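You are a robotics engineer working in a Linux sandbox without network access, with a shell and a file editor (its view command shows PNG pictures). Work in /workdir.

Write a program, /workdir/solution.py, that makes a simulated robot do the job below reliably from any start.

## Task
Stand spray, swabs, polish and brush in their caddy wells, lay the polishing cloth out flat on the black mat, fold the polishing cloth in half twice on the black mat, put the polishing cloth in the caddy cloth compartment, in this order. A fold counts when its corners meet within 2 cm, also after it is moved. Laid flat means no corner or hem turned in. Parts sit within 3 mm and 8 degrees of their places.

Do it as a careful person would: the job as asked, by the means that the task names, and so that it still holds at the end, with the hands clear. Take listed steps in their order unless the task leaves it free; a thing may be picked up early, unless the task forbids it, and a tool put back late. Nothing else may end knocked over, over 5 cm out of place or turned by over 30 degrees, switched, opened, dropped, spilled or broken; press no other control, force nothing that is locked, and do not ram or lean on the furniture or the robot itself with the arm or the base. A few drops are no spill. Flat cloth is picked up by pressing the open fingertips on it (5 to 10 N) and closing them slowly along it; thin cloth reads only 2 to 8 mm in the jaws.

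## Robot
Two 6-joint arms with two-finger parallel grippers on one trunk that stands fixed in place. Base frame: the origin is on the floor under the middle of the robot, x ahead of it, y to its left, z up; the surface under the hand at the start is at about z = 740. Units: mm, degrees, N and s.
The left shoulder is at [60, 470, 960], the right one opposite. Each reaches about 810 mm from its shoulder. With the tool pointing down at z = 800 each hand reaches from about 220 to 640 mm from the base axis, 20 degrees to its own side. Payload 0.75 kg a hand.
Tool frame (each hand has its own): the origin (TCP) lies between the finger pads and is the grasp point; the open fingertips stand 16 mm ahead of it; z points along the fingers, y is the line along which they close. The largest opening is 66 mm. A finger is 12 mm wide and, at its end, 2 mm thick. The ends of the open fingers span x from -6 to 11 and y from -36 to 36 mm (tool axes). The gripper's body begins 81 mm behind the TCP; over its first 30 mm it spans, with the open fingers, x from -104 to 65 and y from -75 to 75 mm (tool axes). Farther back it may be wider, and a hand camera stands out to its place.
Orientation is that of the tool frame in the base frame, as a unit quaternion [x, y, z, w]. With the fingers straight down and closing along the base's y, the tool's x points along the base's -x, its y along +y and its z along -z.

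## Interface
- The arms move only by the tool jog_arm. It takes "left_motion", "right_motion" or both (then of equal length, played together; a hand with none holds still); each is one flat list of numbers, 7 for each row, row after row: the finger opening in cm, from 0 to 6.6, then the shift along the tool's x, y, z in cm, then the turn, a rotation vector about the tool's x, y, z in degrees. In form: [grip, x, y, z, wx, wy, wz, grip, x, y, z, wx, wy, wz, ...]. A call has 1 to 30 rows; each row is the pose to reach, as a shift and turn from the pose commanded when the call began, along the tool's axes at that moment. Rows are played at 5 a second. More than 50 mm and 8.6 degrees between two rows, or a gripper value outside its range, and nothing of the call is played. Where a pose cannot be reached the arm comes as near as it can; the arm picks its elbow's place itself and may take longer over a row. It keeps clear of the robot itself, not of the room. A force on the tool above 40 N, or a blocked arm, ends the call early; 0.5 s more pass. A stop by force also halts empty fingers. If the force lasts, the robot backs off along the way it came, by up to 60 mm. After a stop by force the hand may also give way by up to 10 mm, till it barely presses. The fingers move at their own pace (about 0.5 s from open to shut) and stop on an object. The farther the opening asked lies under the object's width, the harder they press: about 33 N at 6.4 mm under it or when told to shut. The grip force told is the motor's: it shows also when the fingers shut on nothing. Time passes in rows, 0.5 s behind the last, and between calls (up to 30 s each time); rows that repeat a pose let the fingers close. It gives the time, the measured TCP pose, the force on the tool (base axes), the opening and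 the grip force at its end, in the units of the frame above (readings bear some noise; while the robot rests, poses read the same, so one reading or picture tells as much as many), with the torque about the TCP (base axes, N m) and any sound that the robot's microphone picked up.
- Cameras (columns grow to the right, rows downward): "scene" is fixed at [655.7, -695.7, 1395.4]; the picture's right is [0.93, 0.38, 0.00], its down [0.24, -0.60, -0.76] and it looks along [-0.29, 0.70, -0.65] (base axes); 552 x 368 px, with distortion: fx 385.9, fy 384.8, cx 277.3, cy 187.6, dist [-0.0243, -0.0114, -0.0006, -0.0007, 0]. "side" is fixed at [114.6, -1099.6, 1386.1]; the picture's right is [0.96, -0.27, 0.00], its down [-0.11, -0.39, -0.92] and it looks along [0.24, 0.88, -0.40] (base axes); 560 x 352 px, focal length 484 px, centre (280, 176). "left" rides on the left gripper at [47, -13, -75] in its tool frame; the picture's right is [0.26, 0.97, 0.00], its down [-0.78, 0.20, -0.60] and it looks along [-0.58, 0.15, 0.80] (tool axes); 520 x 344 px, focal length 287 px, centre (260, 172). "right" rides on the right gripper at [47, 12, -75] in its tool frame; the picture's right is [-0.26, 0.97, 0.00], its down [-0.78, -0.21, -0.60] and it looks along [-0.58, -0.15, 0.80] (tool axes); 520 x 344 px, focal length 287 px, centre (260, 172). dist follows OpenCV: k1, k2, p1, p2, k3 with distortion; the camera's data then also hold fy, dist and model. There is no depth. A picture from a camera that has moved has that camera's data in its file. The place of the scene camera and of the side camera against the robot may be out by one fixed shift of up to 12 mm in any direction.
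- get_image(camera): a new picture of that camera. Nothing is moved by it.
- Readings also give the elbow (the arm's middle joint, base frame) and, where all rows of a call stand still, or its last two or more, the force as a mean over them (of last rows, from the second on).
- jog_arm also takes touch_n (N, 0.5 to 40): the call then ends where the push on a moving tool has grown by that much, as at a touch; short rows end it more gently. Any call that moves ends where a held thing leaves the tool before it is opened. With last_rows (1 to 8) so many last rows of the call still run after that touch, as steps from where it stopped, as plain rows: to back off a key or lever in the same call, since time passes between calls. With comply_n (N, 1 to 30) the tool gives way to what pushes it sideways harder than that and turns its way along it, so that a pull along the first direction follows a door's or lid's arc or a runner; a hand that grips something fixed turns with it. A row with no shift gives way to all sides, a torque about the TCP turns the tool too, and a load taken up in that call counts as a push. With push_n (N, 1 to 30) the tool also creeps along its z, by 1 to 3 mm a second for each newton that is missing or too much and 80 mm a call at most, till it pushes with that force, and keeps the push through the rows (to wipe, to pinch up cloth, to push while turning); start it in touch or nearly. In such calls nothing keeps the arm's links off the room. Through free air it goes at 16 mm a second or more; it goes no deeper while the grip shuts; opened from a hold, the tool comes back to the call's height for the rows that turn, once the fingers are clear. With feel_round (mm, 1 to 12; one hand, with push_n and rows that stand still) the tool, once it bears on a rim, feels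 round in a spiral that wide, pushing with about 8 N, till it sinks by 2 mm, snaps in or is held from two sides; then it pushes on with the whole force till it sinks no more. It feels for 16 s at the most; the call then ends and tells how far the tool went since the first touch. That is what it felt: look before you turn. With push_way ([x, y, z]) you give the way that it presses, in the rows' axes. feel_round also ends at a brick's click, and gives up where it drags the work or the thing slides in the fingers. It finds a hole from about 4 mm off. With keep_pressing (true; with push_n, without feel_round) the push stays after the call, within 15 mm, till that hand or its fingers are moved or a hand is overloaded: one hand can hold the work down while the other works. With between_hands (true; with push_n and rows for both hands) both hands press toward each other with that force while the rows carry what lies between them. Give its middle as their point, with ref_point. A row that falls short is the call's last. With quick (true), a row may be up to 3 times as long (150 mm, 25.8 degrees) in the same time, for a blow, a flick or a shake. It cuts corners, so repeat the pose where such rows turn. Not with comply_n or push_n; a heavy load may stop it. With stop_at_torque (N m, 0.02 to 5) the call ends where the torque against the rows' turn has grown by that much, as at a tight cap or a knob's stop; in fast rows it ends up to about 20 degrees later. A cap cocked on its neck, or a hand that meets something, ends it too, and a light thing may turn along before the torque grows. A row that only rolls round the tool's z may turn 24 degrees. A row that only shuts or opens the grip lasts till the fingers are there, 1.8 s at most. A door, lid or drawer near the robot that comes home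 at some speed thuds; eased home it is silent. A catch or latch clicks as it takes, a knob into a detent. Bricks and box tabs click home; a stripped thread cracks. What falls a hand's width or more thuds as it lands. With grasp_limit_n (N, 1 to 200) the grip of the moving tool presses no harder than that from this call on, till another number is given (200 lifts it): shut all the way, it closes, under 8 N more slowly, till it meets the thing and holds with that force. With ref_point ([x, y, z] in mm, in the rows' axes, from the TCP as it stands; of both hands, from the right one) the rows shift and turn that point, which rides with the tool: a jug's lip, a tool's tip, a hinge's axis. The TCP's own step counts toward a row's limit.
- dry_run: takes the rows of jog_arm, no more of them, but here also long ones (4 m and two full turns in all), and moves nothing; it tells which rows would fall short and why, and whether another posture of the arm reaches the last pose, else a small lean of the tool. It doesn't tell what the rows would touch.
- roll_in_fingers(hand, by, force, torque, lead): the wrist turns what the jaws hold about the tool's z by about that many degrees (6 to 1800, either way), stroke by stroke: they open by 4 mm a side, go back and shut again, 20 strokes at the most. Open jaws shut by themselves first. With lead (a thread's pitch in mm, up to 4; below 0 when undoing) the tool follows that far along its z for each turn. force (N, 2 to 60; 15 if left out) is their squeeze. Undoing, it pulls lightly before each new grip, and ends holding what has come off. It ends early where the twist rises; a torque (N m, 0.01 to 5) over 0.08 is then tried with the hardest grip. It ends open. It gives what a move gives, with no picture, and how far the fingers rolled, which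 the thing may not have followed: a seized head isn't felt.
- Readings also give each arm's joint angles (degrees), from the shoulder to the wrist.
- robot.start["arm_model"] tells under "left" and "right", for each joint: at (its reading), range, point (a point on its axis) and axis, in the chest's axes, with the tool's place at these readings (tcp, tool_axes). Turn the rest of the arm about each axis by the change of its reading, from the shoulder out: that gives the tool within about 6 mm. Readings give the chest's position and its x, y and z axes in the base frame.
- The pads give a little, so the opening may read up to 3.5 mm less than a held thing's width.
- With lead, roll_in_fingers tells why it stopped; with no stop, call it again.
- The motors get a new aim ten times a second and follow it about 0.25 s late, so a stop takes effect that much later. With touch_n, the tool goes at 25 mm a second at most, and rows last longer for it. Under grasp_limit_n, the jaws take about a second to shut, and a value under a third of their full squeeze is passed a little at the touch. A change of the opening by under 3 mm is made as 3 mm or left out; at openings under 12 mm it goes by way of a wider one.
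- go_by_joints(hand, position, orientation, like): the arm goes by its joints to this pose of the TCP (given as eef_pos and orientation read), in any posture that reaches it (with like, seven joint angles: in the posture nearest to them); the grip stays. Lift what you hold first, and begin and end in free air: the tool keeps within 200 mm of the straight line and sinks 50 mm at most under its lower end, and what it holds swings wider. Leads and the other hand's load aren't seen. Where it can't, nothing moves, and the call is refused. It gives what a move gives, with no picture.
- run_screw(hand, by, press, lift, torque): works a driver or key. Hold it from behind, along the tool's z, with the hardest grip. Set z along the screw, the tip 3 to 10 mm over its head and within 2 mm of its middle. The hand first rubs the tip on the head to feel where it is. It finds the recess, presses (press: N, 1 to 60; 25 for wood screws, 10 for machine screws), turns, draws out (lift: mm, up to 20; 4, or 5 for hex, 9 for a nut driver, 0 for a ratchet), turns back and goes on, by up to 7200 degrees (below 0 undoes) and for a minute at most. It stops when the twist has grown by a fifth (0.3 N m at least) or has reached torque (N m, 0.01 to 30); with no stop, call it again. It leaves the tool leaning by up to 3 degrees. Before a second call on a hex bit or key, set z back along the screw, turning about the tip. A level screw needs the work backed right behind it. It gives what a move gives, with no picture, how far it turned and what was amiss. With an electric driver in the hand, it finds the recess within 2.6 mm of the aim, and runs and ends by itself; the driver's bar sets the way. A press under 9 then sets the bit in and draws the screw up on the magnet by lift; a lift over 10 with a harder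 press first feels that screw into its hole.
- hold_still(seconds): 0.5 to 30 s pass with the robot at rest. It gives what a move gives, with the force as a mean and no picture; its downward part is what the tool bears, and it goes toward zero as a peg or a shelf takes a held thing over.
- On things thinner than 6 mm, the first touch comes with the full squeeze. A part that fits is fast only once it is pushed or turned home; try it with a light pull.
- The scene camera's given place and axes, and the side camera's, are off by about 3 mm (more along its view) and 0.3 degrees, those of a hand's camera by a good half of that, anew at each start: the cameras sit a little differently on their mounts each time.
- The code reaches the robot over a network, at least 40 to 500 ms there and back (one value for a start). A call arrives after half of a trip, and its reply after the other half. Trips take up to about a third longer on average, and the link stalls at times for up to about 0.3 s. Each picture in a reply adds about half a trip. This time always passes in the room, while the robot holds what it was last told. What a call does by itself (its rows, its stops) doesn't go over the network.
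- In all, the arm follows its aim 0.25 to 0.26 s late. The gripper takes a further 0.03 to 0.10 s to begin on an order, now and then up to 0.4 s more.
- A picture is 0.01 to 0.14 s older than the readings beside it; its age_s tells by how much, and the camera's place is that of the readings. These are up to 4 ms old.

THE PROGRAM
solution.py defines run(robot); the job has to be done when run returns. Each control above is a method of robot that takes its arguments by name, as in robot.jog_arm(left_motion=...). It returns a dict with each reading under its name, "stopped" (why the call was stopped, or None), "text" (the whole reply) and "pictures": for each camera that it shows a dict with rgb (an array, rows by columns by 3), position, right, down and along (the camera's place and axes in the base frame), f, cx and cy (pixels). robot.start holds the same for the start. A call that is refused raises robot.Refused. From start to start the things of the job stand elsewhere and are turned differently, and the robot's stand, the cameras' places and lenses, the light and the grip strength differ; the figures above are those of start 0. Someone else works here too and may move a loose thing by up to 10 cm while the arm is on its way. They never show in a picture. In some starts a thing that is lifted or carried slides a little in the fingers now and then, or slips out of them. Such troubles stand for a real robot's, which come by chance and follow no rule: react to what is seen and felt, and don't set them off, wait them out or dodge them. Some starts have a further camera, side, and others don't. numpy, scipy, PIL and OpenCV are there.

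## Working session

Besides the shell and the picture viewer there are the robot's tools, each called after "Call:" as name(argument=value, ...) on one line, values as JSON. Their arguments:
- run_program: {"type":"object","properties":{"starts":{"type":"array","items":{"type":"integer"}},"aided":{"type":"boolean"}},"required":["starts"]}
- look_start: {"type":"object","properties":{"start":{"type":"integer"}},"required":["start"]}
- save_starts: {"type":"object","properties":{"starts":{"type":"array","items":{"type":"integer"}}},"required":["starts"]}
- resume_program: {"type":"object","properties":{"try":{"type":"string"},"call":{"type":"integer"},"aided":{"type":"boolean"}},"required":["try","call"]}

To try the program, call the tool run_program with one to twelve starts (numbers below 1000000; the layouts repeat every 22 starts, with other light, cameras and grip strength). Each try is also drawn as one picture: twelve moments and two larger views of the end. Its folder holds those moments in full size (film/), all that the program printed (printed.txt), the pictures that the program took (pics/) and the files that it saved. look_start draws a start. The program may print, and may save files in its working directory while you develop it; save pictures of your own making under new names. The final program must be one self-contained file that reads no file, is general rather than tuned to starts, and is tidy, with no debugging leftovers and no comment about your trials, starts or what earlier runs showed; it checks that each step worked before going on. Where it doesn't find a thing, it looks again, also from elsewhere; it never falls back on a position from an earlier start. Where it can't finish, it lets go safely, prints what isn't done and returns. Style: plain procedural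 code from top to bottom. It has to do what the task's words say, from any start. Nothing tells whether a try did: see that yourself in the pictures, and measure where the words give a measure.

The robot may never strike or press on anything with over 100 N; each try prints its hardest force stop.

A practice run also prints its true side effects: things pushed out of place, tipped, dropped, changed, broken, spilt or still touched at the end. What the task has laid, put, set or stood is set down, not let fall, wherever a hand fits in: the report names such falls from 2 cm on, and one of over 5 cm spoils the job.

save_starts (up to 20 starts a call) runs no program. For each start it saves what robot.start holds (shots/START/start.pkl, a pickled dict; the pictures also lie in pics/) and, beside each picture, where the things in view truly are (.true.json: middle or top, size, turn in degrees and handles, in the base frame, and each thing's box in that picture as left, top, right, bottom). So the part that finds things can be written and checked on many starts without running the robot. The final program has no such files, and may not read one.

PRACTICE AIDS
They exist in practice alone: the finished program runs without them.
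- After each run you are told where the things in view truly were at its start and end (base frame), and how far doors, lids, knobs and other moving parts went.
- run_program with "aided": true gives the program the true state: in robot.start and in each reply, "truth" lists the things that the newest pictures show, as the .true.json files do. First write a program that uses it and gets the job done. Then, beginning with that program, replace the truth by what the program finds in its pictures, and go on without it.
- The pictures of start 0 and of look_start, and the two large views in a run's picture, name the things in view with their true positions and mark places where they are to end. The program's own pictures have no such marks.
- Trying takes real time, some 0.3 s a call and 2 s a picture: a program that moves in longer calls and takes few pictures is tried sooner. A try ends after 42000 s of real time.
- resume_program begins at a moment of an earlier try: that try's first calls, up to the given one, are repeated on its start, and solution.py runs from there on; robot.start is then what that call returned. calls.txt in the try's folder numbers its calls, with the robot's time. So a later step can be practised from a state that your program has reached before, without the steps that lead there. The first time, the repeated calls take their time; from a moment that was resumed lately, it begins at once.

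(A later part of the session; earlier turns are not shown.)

View /workdir/view/y.png

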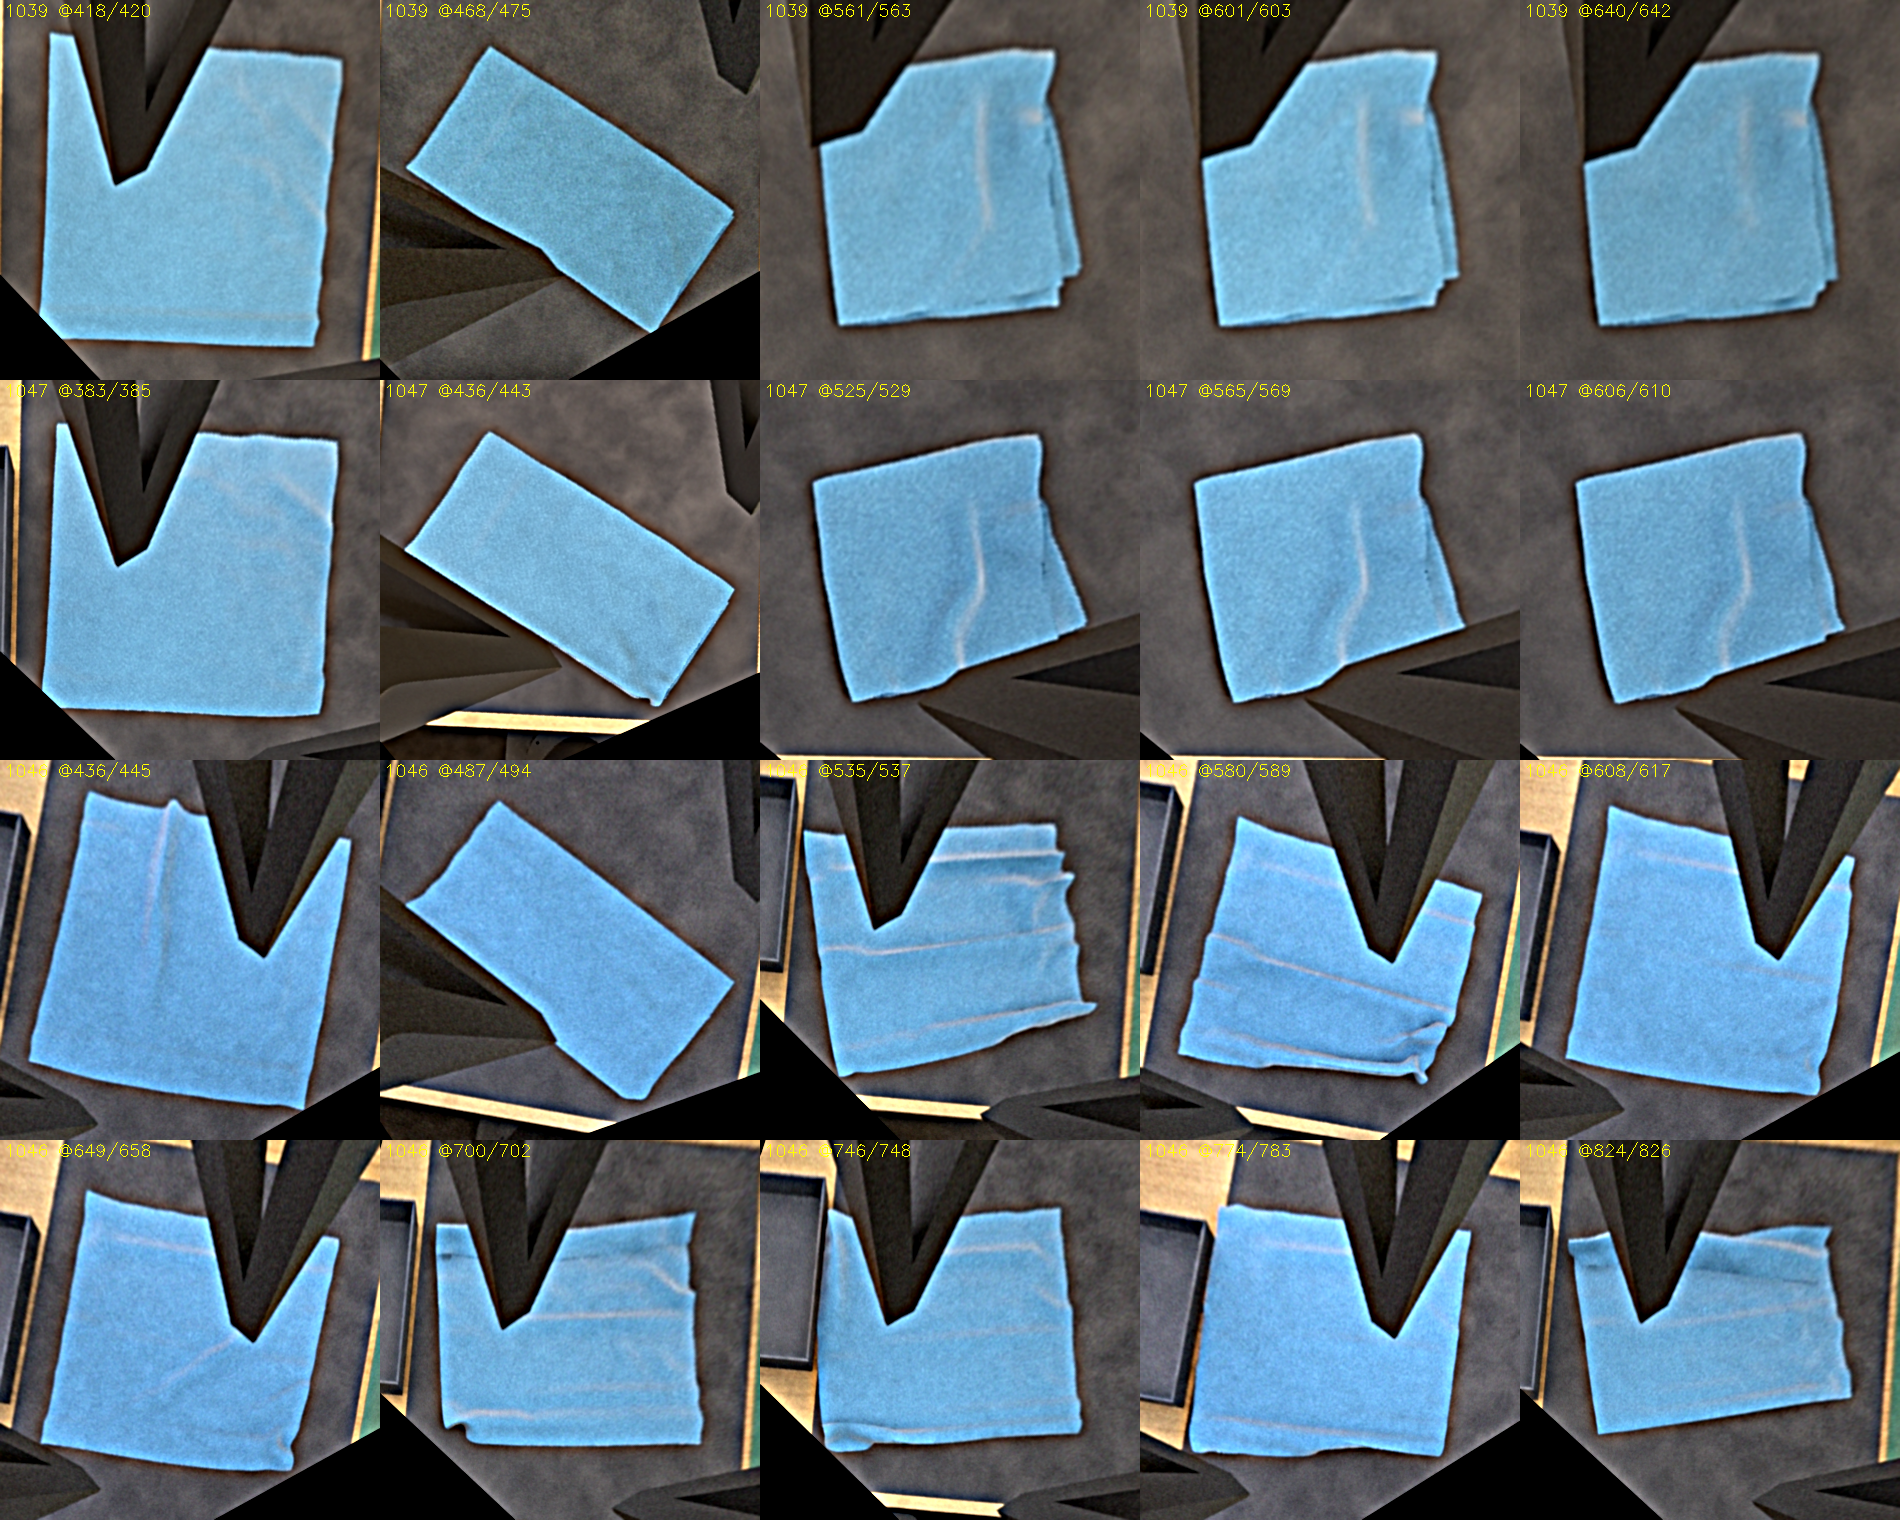

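```bash
cd /workdir && python3 - <<'E'
import glob,numpy as np
num=lambda p:int(p.split('/')[-1].split('_')[0])
for d in sorted(sum((glob.glob(f'runs/{r}_start*') for r in ('053','054','060','063')),[])):
    sc=sorted(num(p) for p in glob.glob(d+'/pics/*scene.png'))[2:]
    g=np.diff(sc); k=np.flatnonzero(g>66)
    if len(k): print(d[5:8],d[-4:],sc[k[-1]+1],*g[k[0]:][-9:],end=' | ')
E
echo; python3 dev/at.py view/y.png 4 400 063_1039:561:125:{0,1,2,3} 063_1047:525:125:{0,1,2,3} 063_1046:487:190:{0,1,2,3}; sed -n '/^def grip_options/,/^def pinch_both/p' solution.py | head -270; sed -n '/^def stroke/,/^$/p;/^def pat_down/,/^$/p' solution.py | head -0; sed -n '/^def fit_box/,/^def /p' solution.py; cat dev/recal.py
```

```text
053 1000 515 77 32 34 | 053 1001 528 82 32 34 34 | 053 1002 520 73 31 35 | 053 1003 534 88 32 33 32 | 053 1004 555 87 31 34 | 053 1005 520 81 32 34 31 | 053 1006 561 81 32 35 33 | 053 1007 518 77 32 34 33 | 053 1008 516 79 32 35 32 | 053 1009 549 84 32 34 31 | 053 1010 550 84 31 34 30 | 053 1011 555 78 32 34 31 | 054 1012 513 78 32 34 33 | 054 1013 1627 48 89 31 32 32 32 32 33 32 | 054 1014 516 79 31 34 33 | 054 1015 527 83 32 35 31 | 054 1016 548 92 33 34 32 | 054 1017 561 97 31 32 34 | 054 1018 549 91 35 34 32 | 054 1019 538 95 32 34 32 | 054 1020 695 106 31 108 33 33 32 | 054 1021 485 80 31 34 32 | 054 1022 536 82 33 34 | 054 1024 478 82 31 33 | 060 1025 517 76 39 34 39 | 060 1026 583 75 41 34 40 | 060 1027 526 78 43 34 42 | 060 1028 519 78 40 34 40 | 060 1029 519 86 41 35 41 | 060 1030 524 77 41 33 39 | 060 1032 596 113 39 34 41 | 060 1033 554 81 39 35 39 | 060 1034 524 81 41 34 40 | 060 1035 515 80 39 34 42 | 060 1036 546 100 39 41 34 39 41 | 063 1031 554 80 40 34 42 | 063 1037 539 92 39 33 40 | 063 1038 526 82 39 34 40 | 063 1039 561 93 40 39 34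 25 25 | 063 1040 531 85 41 34 40 | 063 1041 535 94 41 35 39 | 063 1042 537 94 40 34 41 | 063 1043 523 83 40 34 39 | 063 1044 530 79 40 34 39 | 063 1045 522 79 40 34 40 | 063 1047 525 89 40 41 34 25 25 | 
def grip_options(hand, xy, yaws, turn=0.0, end=None):
    """The grips at a place that the hand reaches and can then turn on its way to end, each with a cost."""
    now, later, options = outward(hand, xy), outward(hand, xy if end is None else end), []
    for yaw in now + wrap(np.asarray(yaws) - now):
        twist = max(abs(yaw - now), abs(yaw + turn - later))
        for lean in np.radians(np.arange(-28, 41, 4)) if twist < 2.6 else []:
            poses = [tip_pose((xy, yaw, lean), height) for height in (0, 50)]
            if all(reachable(hand, *goal) for goal in poses) and clear_of_room(*poses[0]):
                options.append((abs(lean) + lean ** 2 + 0.05 * twist ** 2, (xy, yaw, lean)))
    return sorted(options, key=lambda option: option[0])


def best_grips(options, room=17.0, heights=()):
    """The cheapest grips of one or two hands that leave this room between them, also at these heights, or None."""
    for choice in sorted(product(*options.values()), key=lambda choice: sum(cost for cost, _ in choice)):
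        grips = {hand: grip for hand, (_, grip) in zip(options, choice)}
        poses = ({hand: air_pose(hand, grip, height) if height else tip_pose(grip) for hand, grip in grips.items()}
                 for height in (0, *heights))
        if len(grips) == 1 or all(room_between(goals) > room for goals in poses):
            return grips
    return None


def air_pose(hand, grip, height, way=None, roll=0.0):
    """Holds the fingertips over a grip's place, tipped towards the heading way by roll, or as reach demands."""
    p, axes = tip_pose(grip, height)
    tip, out = p + TIP * axes[:, 2], outward(hand, p)
    way = out if way is None else way
    limits = -0.6, max(0.6, roll + 0.1)
    tips = (tipped(tipped(axes, way, np.clip(angle, *limits)), out, abs(angle - np.clip(angle, *limits)))
            for angle in sorted(np.arange(-1.48, 1.5, 0.04), key=lambda angle: abs(angle - roll)))
    poses = ((tip - TIP * option[:, 2], option) for option in tips)
    free = (goal for goal in poses if reachable(hand, *goal) and (height > 60 or clear_of_room(*goal, TABLE)))
    return next(free, (p, axes))


def shifted(grips, shift):
    return {hand: (xy + shift, yaw, lean) for hand, (xy, yaw, lean) in grips.items()}


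def between(first, last, share):
    """Grips part of the way from first to last; the line between two hands turns rather than shortens."""
    middles = [np.mean([grip[0] for grip in grips.values()], 0) for grips in (first, last)]
    grips = {}
    for hand in first:
        a, b = first[hand][0] - middles[0], last[hand][0] - middles[1]
        arm = direction(heading(a) + share * wrap(heading(b) - heading(a))) * (norm(a) + share * (norm(b) - norm(a)))
        grips[hand] = (middles[0] + share * (middles[1] - middles[0]) + arm,
                       *(u + share * (v - u) for u, v in zip(first[hand][1:], last[hand][1:])))
    return grips


def nudge(shifts, speed):
    """Moves each hand by its shift."""
    move({hand: [(aim(hand)[0] + shift, aim(hand)[1])] for hand, shift in shifts.items()}, speed)


def lower(goals, slope=UP):
    """Takes the hands down a slope to their (position, axes) while working off the sideways error."""
    drop = max(pose(hand)[0][2] - goal[0][2] for hand, goal in goals.items())
    for height in np.linspace(drop, 0, int(max(drop, 0) / 7) + 2)[1:]:
        for hand in goals:
            rebase(hand, 0.7, 0.4)
        move({hand: [(p + height * slope, axes)] for hand, (p, axes) in goals.items()}, 45 * norm(slope))


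def press(hand, force):
    """Presses the fingertips down; they stay pressed until the hand is moved."""
    play({hand: [(*aim(hand), S.opening[hand])] * 10}, push_n=force,
         push_way=[float(v) for v in -S.command[hand][1][2]])


def work_fingers(hands, opening, force, anchor=np.zeros(3)):
    """Slowly takes the pressing fingertips to an opening; the finger on the side of anchor stays where it is."""
    for _ in range(3):
        count = int(max(abs(grip_width(hand) - opening) for hand in hands) / 4.5) + 2
        rows = {hand: [(aim(hand)[0] + anchor * (grip_width(hand) - width) / 2, aim(hand)[1], width)
                       for width in [*np.linspace(grip_width(hand), opening, count)[1:], opening]] for hand in hands}
        if not play(rows, **({"push_n": force} if force else {})):
            break


def hover(cloth, grips, opening, radius):
    """Brings the fingertips over their places, after a look at the outline within a radius of each.

    Returns the poses just above the cloth, or None if it is no longer there.
    """
    move({hand: [air_pose(hand, grip, 170), air_pose(hand, grip, 115)] for hand, grip in grips.items()},
         openings={hand: opening for hand in grips})
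    shifts = {hand: sight_shift(look(hand), cloth, grip[0], radius) for hand, grip in grips.items()}
    if any(shift is None for shift in shifts.values()):
        return None
    goals = {hand: tip_pose((xy + shifts[hand], yaw, lean), cloth.z - TABLE + 4)
             for hand, (xy, yaw, lean) in grips.items()}
    move({hand: [(p + 35 * UP, axes)] for hand, (p, axes) in goals.items()})
    return goals


def touch_down(goals, force):
    lower(goals)
    for hand in goals if force else []:
        press(hand, force)


def rise(goals, height, speed=40.0):
    """Lifts pressing hands off the table, to this height above their (position, axes)."""
    nudge({hand: height * UP for hand in goals}, speed)
    for hand in goals:
        rebase(hand, 0.8, 0.3)
    move({hand: [(p + height * UP, axes)] for hand, (p, axes) in goals.items()}, speed)


def put_back(goals, opening):
    """Sets down what the fingers have caught, and spreads it out again."""
    lower(goals)
    work_fingers(goals, 16.0, 0)
    for hand in goals:
        press(hand, 6.0)
    work_fingers(goals, opening, 6.0)
    rise(goals, 28)


def pinch(cloth, grips, opening, radius, force=7.0, thickest=5.0, anchor=np.zeros(3)):
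    """Presses the open fingertips on the cloth and closes them along it; tells whether every hand holds it."""
    def holds(most):
        return all(0.7 < grip_width(hand) < most for hand in grips)

    goals = hover(cloth, grips, opening, radius)
    if not goals:
        return False
    touch_down(goals, force)
    work_fingers(grips, 0.0, force, anchor)
    goals = {hand: (p + anchor * opening / 2, axes) for hand, (p, axes) in goals.items()}
    if max(map(grip_width, grips)) > thickest:
        play({hand: [(*aim(hand), 0.0)] * 10 for hand in grips})
    if holds(thickest + 1):
        rise(goals, 28)
    if holds(thickest):
        return True
    put_back(goals, opening + 10)
    return False


def plan_ridge(first, last):
    """The left hand's pose over the grip first that lets the right one come nearest, and its grips up to last."""
    (spine, left_yaw, _), (hem, yaw, _) = first, last
    way = at(unit(hem - spine), 0)
    tip = at(spine, TABLE + 28) + 3 * way
    leaned = [rot(roll * way) @ tipped(tool_axes(left_yaw), heading(way), angle)
              for roll, angle in product((0, 0.15, -0.15, 0.3), np.arange(0.8, 0.2, -0.04))]
    raised = [(tip - TIP * axes[:, 2], axes) for axes in leaned]
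    raised = [goal for goal in raised if reachable("left", *goal) and clear_of_room(*goal, TABLE)]

    def beside(lefts, xy):
        return next(((left, grip) for (_, grip), left in product(grip_options("right", xy, [yaw]), lefts)
                     if room_between({"left": left, "right": tip_pose(grip, RIDGE + LIFT)}) > 22), None)

    for xy in np.linspace(spine + 40 * way[:2], hem, 16):
        if choice := beside(raised, xy):
            stations = [beside(choice[:1], place) for place in np.linspace(xy, hem, 4)[:-1]]
            return choice[0], [grip for _, grip in filter(None, stations)] + [last]
    return tip_pose(first, 28), [last]


def cloth_beyond(hand, out):
    """How far the cloth reaches beyond the pressing fingertips in the direction out."""
    axes = pose(hand)[1]
    tip = fingertips(hand) + (9 if axes[2, 0] < 0 else -6) * axes[:, 0]
    lines = tip + np.arange(-18, 19, 6)[:, None, None] * axes[:, 1] + np.arange(0, 14, 0.5)[:, None] * out
    return 0.5 * np.median((cloth_layers([snap(hand)], lines, tip[2] - 1)[0] > 0.35).sum(1))


def pinch_spine(goal, out):
    """The left hand pinches a fold just inside its edge; farther in or out it would get the top layer alone.

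    Returns how far from the goal it has taken hold, or None.
    """
    p, axes = goal
    for attempt in range(6):
        left = {"left": (p, axes)}
        go("left", p + 22 * UP, axes, 80, 35.0)
        touch_down(left, 6.0)
        excess = cloth_beyond("left", out) - 5.25
        if abs(excess) > 2 + 0.4 * attempt and attempt < 3:
            rise(left, 14)
        else:
            work_fingers(left, 0.0, 6.0)
            if 2.15 < grip_width("left") < 6:
                rise(left, 22)
                return p - goal[0]
            put_back(left, 41.0)
        p = p + np.clip(excess, -4, 4) * out
    return None


def slide_on_ridge(grip):
    """Takes the right hand to a grip, its fingers open only so far that they still keep the ridge upright."""
    goals = {"right": tip_pose(grip, RIDGE)}
    work_fingers(goals, 23.0, 0)
    go("right", *tip_pose(grip, RIDGE + 4), 35)
    lower(goals)
    settle(goals)


def walk_ridge(stations, way):
    """The right hand closes on a ridge at each of these grips in turn; tells whether it ends up holding two layers.

    Where the ridge's end is bunched up, it takes hold a little farther back against the direction way.
    """
    p, axes = tip_pose(stations[0], RIDGE + LIFT + 2)
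    go("right", p - 26 * axes[:, 2], axes, 80, 40.0)
    go("right", p, axes, 60)
    for index, grip in enumerate(stations):
        right = {"right": tip_pose(grip, RIDGE)}
        if index:
            slide_on_ridge(grip)
        else:
            lower(right)
            settle(right)
        work_fingers(right, 3.0, 0)
        if index < 2:
            rise(right, LIFT / (index + 1))
    xy, yaw, lean = stations[-1]
    for back in (0, 0, 10, 20):
        if back:
            slide_on_ridge((xy - back * way[:2], yaw, lean))
        else:
            work_fingers(["right"], 14.0, 0)
        work_fingers(["right"], 0.0, 0)
        if grip_width("right") < 5:
            break
    return 2.7 < grip_width("right") < 5.5


def pinch_both_layers(cloth, grips):
def fit_box(cloth, way):
    """The outline as a four-sided figure, seen along about the heading way.

    Gives the least rectangle's yaw, depth and width; the corners (near right, far right, far left, near left),
    the outline's tips next to them, how far these fall short and the distance from each tip to the next;
    and the depth of the outline's deepest hollow.
    """
    middle, _, angle = cv2.minAreaRect(cloth.edge.astype(np.float32))
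    yaw = way + wrap(4 * (np.radians(angle) - way)) / 4
    local = to_frame(np.r_[middle, yaw], cloth.edge)
    half = np.abs(local).max(0)
    nearest = np.c_[half + local, half - local].argmin(1)
    lines = []
    for side in range(4):
        points = cloth.edge[nearest == side]
        kept = points if len(points) > 20 else cloth.edge
        for _ in range(4):
            a, u = fit_line(kept)
            off = np.abs((kept - a) @ [u[1], -u[0]])
            kept = kept[off <= np.percentile(off, 88)]
        lines.append((a, u))
    corners = np.array([crossing(lines[side], lines[(side + 1) % 4]) for side in range(4)])
    tips = cloth.edge[(cloth.edge @ direction(yaw + np.radians([-135, -45, 45, 135]))).argmax(0)]
    hull = cv2.convexHull(cloth.edge.astype(np.float32))
    return SimpleNamespace(yaw=yaw, depth=2 * half[0], width=2 * half[1], corners=corners, tips=tips,
                           dents=norm(cloth.edge[:, None] - corners).min(0), sides=norm(np.roll(tips, -1, 0) - tips),
                           hollow=max(cv2.pointPolygonTest(hull, tuple(point), True) for point in cloth.edge[::3]))


def find_corners(cloth):
"""recal.py run lastpic: rebuilds the calibration of a final-build run from its pictures -> runs/<run>/cp_re.pkl"""
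import sys,glob,json,pickle,cv2,numpy as np
exec(open('dev/final_053.py').read())
d='runs/'+sys.argv[1].replace('_','_start',1); last=int(sys.argv[2]); num=lambda p:int(p.split('/')[-1].split('_')[0])
MOUNT={'left':np.array([[.26,.97,0],[-.78,.2,-.6],[-.58,.15,.8]]).T,'right':np.array([[-.26,.97,0],[-.78,-.21,-.6],[-.58,-.15,.8]]).T}
S.x,S.covariance=np.zeros(36),np.diag(STATE_SIGMA**2); S.balance={n:np.ones(3) for n in(*HANDS,'scene')}; S.lit=dict.fromkeys(HANDS,0)
S.calibrated,S.filled,S.bottles,S.caddy_known=set(),set(),{},False; S.reading={}
def view(p):
    name=p.split('_')[-1][:-4]; c=json.load(open(p[:-3]+'json')); c['rgb']=cv2.imread(p)[...,::-1].copy()
    if name in HANDS:
        A=Rotation.from_matrix(np.array([c['right'],c['down'],c['along']]).T@MOUNT[name].T).as_matrix(); q=inverse(name,np.array(c['position'])-A@HAND_CAMERA[name][0],A)
        q=q*[-1,1,1,-1,1,-1] if name=='left' else q; S.reading[name+'_joint angles']=np.degrees(np.insert(q,2,0)); S.reading[name+'_grip_width']=66
    return make_view(name,c)
P=[p for p in sorted(glob.glob(d+'/pics/*.png'),key=num) if num(p)]
v=view(P[0]); S.x[SLOT['mat']]=search_body([v],'mat'); calibrate(v)
for p in P[1:7]: calibrate(view(p))
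vs=[view(p) for p in P[7:10]]; S.x[SLOT['caddy']]=search_body(vs,'caddy'); S.covariance[SLOT['caddy']]=S.covariance[:,SLOT['caddy']]=0; loosen('caddy',8,.04); S.caddy_known=True
for p in P[7:16]: calibrate(view(p))
S.filled=set(BOTTLES); cloth=None
for i,p in enumerate(P):
    if i and 'scene' in p and num(p)<=last: loosen('caddy',3,.02); cloth=map_cloth([calibrate(view(q)) for q in P[i+1:i+5]]); print(num(p),[v.fits for v in cloth.views],round(cloth.share,2))
print(frame('mat'),frame('caddy')); cloth.views=[]; del S.reading
pickle.dump((vars(S),dict(cloth=cloth)),open('view/cp_'+sys.argv[1]+'.pkl','wb'))
```

View /workdir/view/y.png

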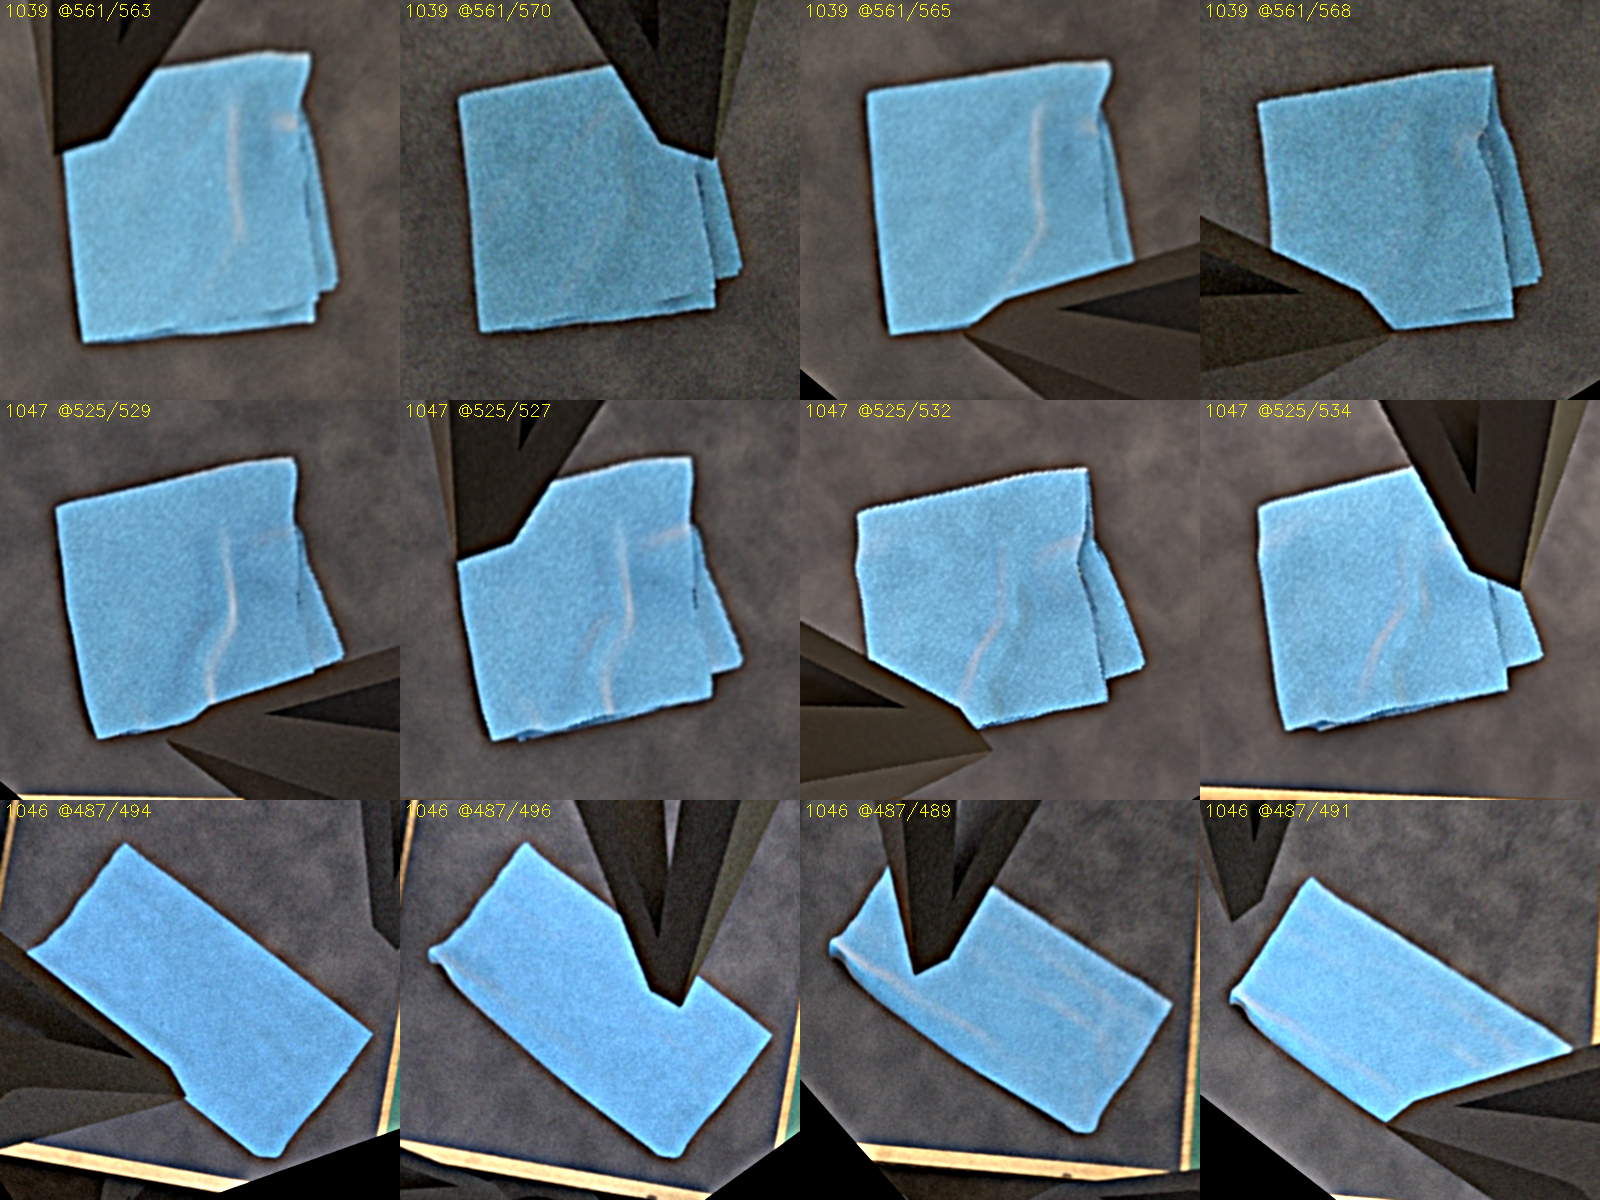

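```bash
cd /workdir; diff <(sed -n '/^def walk_ridge/,/^def pinch_both/p;/^def fold_second/,/^def square_up/p' dev/final_053.py) <(sed -n '/^def walk_ridge/,/^def pinch_both/p;/^def fold_second/,/^def square_up/p' solution.py); sed -n '/^def pinch_both/,/^HALF_PATH/p;/^def straighten/,/^def fold_second/p' solution.py; sed -n '470,474p' runs/063_start1047/calls.txt | cut -c1-400; ls runs/063_start1047
```

```text
28c28
<     return 2.7 < grip_width("right") < 7.5
---
>     return 2.7 < grip_width("right") < 5.5
42,43c42,44
<     span = norm((fingertips("left") - fingertips("right"))[:2]) + 11
<     xy, yaw = ends["left"][0] + span * direction(BACKWARDS + np.pi / 2), ends["right"][1]
---
>     span = norm((fingertips("left") - fingertips("right"))[:2]) + 3
>     grips["right"] = (grips["left"][0] + span * unit(hem - spine), *grips["right"][1:])
>     xy, yaw = ends["left"][0] + (span + 8) * direction(BACKWARDS + np.pi / 2), ends["right"][1]
def pinch_both_layers(cloth, grips):
    """The left hand lifts a spine into a ridge, and the right hand carries this on, pinch by pinch, to the open edge.

    So both layers bend at the same place. Returns None if both hands hold, else the kind of failure.
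    """
    goals = hover(cloth, grips, 35.0, 170)
    if not goals:
        return "miss"
    seen = {hand: shifted(grips, (goals[hand][0] - tip_pose(grips[hand])[0])[:2])[hand] for hand in HANDS}
    way = at(unit(seen["right"][0] - seen["left"][0]), 0)
    raised, stations = plan_ridge(*seen.values())
    aside = aim("right")[0] + 25 * way + 10 * UP, aim("right")[1]
    go("right", *aside)
    shift = pinch_spine(goals["left"], -way)
    if shift is None:
        return "miss"
    raised = raised[0] + shift, raised[1]
    go("left", *raised, 40)
    settle({"left": raised}, 2.5, 2)
    if walk_ridge(stations, way):
        return None
    work_fingers(["right"], 40.0, 0)
    move({"right": [(aim("right")[0] + 36 * UP + 8 * way, aim("right")[1]), aside]}, 60)
    put_back({"left": goals["left"]}, 50.0)
    return "slip"


def stroke(cloth, grips, shifts):
    """Presses the shut fingertips on the cloth and draws it along by each hand's shift; tells whether it was there."""
    goals = hover(cloth, grips, 0.0, 80)
    if goals:
        touch_down(goals, 4.0)
        nudge(shifts, 30)
        rise({hand: (p + shifts[hand], axes) for hand, (p, axes) in goals.items()}, 28, 20)
    return bool(goals)


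def stretch(cloth, places, inset, distance):
    """Presses the shut fingertips inside a left and a right place of the outline, and draws each out by distance.

    They ease off before they rise, or the cloth would be left askew. Tells whether the hands reach the places.
    """
    out, options = at(unit(places[0] - places[1]), 0), {}
    for hand, place in zip(HANDS, places):
        xy, end = (place + (share * distance - inset) * SIGN[hand] * out[:2] for share in (0, 0.8))
        options[hand] = [(cost, (xy, *grip[1:])) for cost, grip in grip_options(hand, end, [outward(hand, xy)])[:2]]
    grips = best_grips(options)
    if goals := grips and hover(cloth, grips, 0.0, 60):
        touch_down(goals, 8.0)
        nudge({hand: distance * SIGN[hand] * out for hand in HANDS}, 12)
        S.reading = S.robot.hold_still(seconds=2)
        nudge({hand: -11 * SIGN[hand] * out for hand in HANDS}, 20)
        rise({hand: (p + (distance - 11) * SIGN[hand] * out, axes) for hand, (p, axes) in goals.items()}, 28, 20)
    return bool(grips)


def pat_down(goals, shift):
    """Presses the shut fingertips down beside their goals, coming in along the shift so that no corner turns over."""
    pats = {hand: (p + shift, axes) for hand, (p, axes) in goals.items()}
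    for hand in pats:
        set_grip(hand, 0.0)
        lower(pats, UP - 0.55 * unit(shift))
        press(hand, 3.0)
    rise(pats, 28)


def carry(stations, way, speed):
    """Takes the holding hands through stations of (grips, height, roll towards the heading way)."""
    move({hand: [air_pose(hand, grips[hand], height, way, roll) for grips, height, roll in stations]
          for hand in stations[0][0]}, speed)
    for hand in stations[0][0]:
        rebase(hand, 0.5, 0.3)


def lay(ends, way, path):
    """Brings the hands back to their ends against the heading way, along a path of (distance, height, roll)."""
    def in_reach(distance, height):
        return all(reachable(hand, *air_pose(hand, grip, height, way))
                   for hand, grip in shifted(ends, distance * direction(way)).items())

    for distance, height, roll in path:
        distance = next((less for less in range(distance, distance - 60, -10) if in_reach(less, height)), distance)
        carry([(shifted(ends, distance * direction(way)), height, roll)], way, 80)


def drag_lay(grips, ends, way, path):
    """Lifts pinched cloth till it hangs at the start of a path, and lays it out behind the hands along that path."""
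    reach, top, _ = path[0]
    above = shifted(ends, min(reach, 210) * direction(way))
    carry([(grips, top / 2, 0), (grips, top, 0)], way, 90)
    carry([(between(grips, above, share), top, 0) for share in (0.25, 0.5, 0.75, 1)], way, 90)
    lay(ends, way, path[:1])
    S.reading = S.robot.hold_still(seconds=1)
    lay(ends, way, path[1:])


def let_go(ends, way, height=7.0, roll=0.35):
    """Lowers the pinched cloth, opens the fingers and draws them back."""
    lower({hand: air_pose(hand, grip, height, way, roll) for hand, grip in ends.items()})
    work_fingers(ends, 24.0, 0)
    backs = shifted(ends, -30 * np.tan(roll) * direction(way))
    move({hand: [air_pose(hand, grip, height + 42, way, roll)] for hand, grip in backs.items()}, 60)


def smooth_out(ends, inward):
    """Sets a pinched hem down and spreads it out.

    The fingertips land moving towards the heading inward, so that the hem stays behind instead of turning under.
    """
    sweep = 14 * at(direction(inward), 0)
    goals = {hand: tip_pose(grip, 5.0) for hand, grip in shifted(ends, sweep[:2]).items()}
    lower(goals, UP - sweep / 22)
    work_fingers(ends, 16.0, 0)
    for hand in ends:
        press(hand, 6.0)
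    work_fingers(ends, 56.0, 6.0)
    rise(goals, 50, 80)


# ---------------------------------------------------------------- spreading the cloth

# distance from the end, height and roll of the hands while they lay down what hangs from them
SPREAD_PATH = ((360, 285, 0), (265, 230, 0), (75, 45, 0), (0, 28, 0))
HALF_PATH = ((205, 160, 0), (145, 125, 0.2), (35, 25, 0.4), (0, 18, 0.6))
def straighten(cloth, box):
    """Draws the ends of the doubled cloth apart, nearer to its shorter side; tells whether the hands reach them."""
    across, along = to_frame(np.r_[cloth.middle, box.yaw], cloth.edge).T
    for line in (np.clip(2 * (box.sides[3] - box.sides[1]), -40, 25), 0):
        ends = cloth.edge[[(SIGN[hand] * along - 2 * np.abs(across - line)).argmax() for hand in HANDS]]
        if stretch(cloth, ends, 20, (SIDE - norm(ends[0] - ends[1])) / 2 + 20):
            return True
    return False


def fold_second(cloth, box):
470 630.7 s jog_arm
471 631.9 s jog_arm
472 633.1 s jog_arm
473 634.5 s jog_arm
474 636.2 s jog_arm
calls.txt
film
film.png
pics
printed.txt
solution.py
```

```bash
cd /workdir && sed -e "s/if i and 'scene' in p and num(p)<=last:.*/if i and 'scene' in p and str(num(p)) in sys.argv[2:]: loosen('caddy',3,.02); cloth=map_cloth([calibrate(view(q)) for q in P[i+1:i+5]]); b=fit_box(cloth,BACKWARDS if cloth.share<.35 else frame('mat')[2]-ASKEW); print(sys.argv[1],num(p),round(cloth.share,3),round(b.depth),round(b.width),b.dents.round(1),b.sides.round(),round(b.hollow,1),b.corners.round().tolist())/" -e "s/^print(frame('mat'),frame('caddy')); //" dev/recal.py > dev/recal2.py; export OMP_NUM_THREADS=1 OPENBLAS_NUM_THREADS=1; (python3 dev/recal2.py 063_1046 487; python3 dev/recal2.py 063_1039 561 601; python3 dev/recal2.py 060_1029 519 560 ) & (python3 dev/recal2.py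 063_1047 436 525 565; python3 dev/recal2.py 060_1036 546 585; python3 dev/recal2.py 063_1042 537 577); wait
```

```text
063_1046 487 0.533 162 305 [ 9.2  5.8  4.2 14. ] [146. 298. 137. 300.] 4.9 [[246.0, -200.0], [378.0, -294.0], [552.0, -45.0], [423.0, 44.0]]
063_1047 436 0.499 151 302 [6.3 7.6 3.7 1. ] [137. 295. 145. 295.] 3.4 [[260.0, -181.0], [387.0, -257.0], [537.0, 4.0], [409.0, 79.0]]
063_1047 525 0.267 153 170 [ 4.8  8.4 17.   1.6] [144. 165. 130. 145.] 7.5 [[433.0, 36.0], [282.0, 9.0], [325.0, -161.0], [467.0, -105.0]]
063_1047 565 0.267 153 166 [ 4.3  8.  15.6  2.5] [145. 162. 131. 147.] 7.2 [[433.0, 36.0], [282.0, 10.0], [323.0, -156.0], [468.0, -109.0]]
063_1039 561 0.275 158 167 [ 3.7  3.9 21.1  3.6] [147. 162. 134. 147.] 6.5 [[410.0, 27.0], [258.0, 10.0], [278.0, -159.0], [433.0, -121.0]]
063_1039 601 0.279 160 165 [ 3.8  4.2 19.7  3.4] [149. 162. 136. 148.] 5.6 [[412.0, 29.0], [258.0, 11.0], [279.0, -157.0], [434.0, -121.0]]
060_1036 546 0.265 158 158 [ 5.8  8.1 14.9  2.2] [149. 139. 151. 142.] 4.9 [[455.0, 34.0], [301.0, -4.0], [343.0, -157.0], [491.0, -111.0]]
060_1036 585 0.262 157 154 [6.2 7.  6.4 5.1] [149. 140. 149. 144.] 2.4 [[454.0, 36.0], [303.0, -8.0], [346.0, -151.0], [494.0, -113.0]]
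060_1029 519 0.26 156 155 [ 4.9  4.4 10.9  3.2] [147. 140. 149. 145.] 5.7 [[427.0, 37.0], [282.0, -8.0], [326.0, -156.0], [472.0, -106.0]]
060_1029 560 0.258 156 152 [4.8 4.7 2.9 5.3] [148. 144. 149. 144.] 4.3 [[428.0, 38.0], [283.0, -9.0], [328.0, -152.0], [476.0, -105.0]]
063_1042 537 0.257 154 154 [3.7 5.4 6.9 4.1] [147. 143. 145. 146.] 6.4 [[435.0, 36.0], [286.0, 1.0], [326.0, -149.0], [472.0, -107.0]]
063_1042 577 0.259 156 153 [4.2 4.3 2.1 1.9] [148. 147. 149. 147.] 3.1 [[436.0, 37.0], [287.0, 0.0], [327.0, -146.0], [475.0, -109.0]]
```

```bash
cd /workdir && wc -l src/*.py solution.py && cat dev/final.py && cat dev/ed.py
```

```text
   648 src/a_core.py
   515 src/b_bottles.py
   375 src/c_hands.py
   139 src/c_see.py
   480 src/d_cloth.py
    26 src/z_main.py
  2136 solution.py
  4319 total
"""final.py [out]: builds the tidy single file from src"""
import re,sys,ast
src=''.join(open(f'/workdir/src/{n}.py').read() for n in ('a_core','c_see','b_bottles','c_hands','d_cloth','z_main'))
out=[]
for l in src.split('\n'):
    t=l.strip()
    if re.match(r'(if .*: )?dbg\(',t) or t.startswith(('report(','if stop_here(','labels = [true_corner')): continue
    out.append(l)
s='\n'.join(out).replace('; variant(STARTS.index(START))','').replace('for rank, hold in enumerate(holds):','for hold in holds:')
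for k,v in {'steps':'40','gaps':'(32.0, 28.0, 28.0)'}.items(): s=s.replace(f'V["{k}"]',v)
bad=re.findall(r'\b(dbg|truth|TRUE|V|variant|STARTS|START|stop_here|mism|report|true_corner|checkpoint)\b',s); assert not bad,bad
ast.parse(s); open(sys.argv[1] if len(sys.argv)>1 else '/workdir/solution.py','w').write(s); print(len(out),'lines; longest',max(map(len,out)))
def edit(p,*pairs):
    s=open(p).read()
    for a,b in pairs:
        assert s.count(a)==1,(a,s.count(a))
        s=s.replace(a,b)
    open(p,'w').write(s)
```

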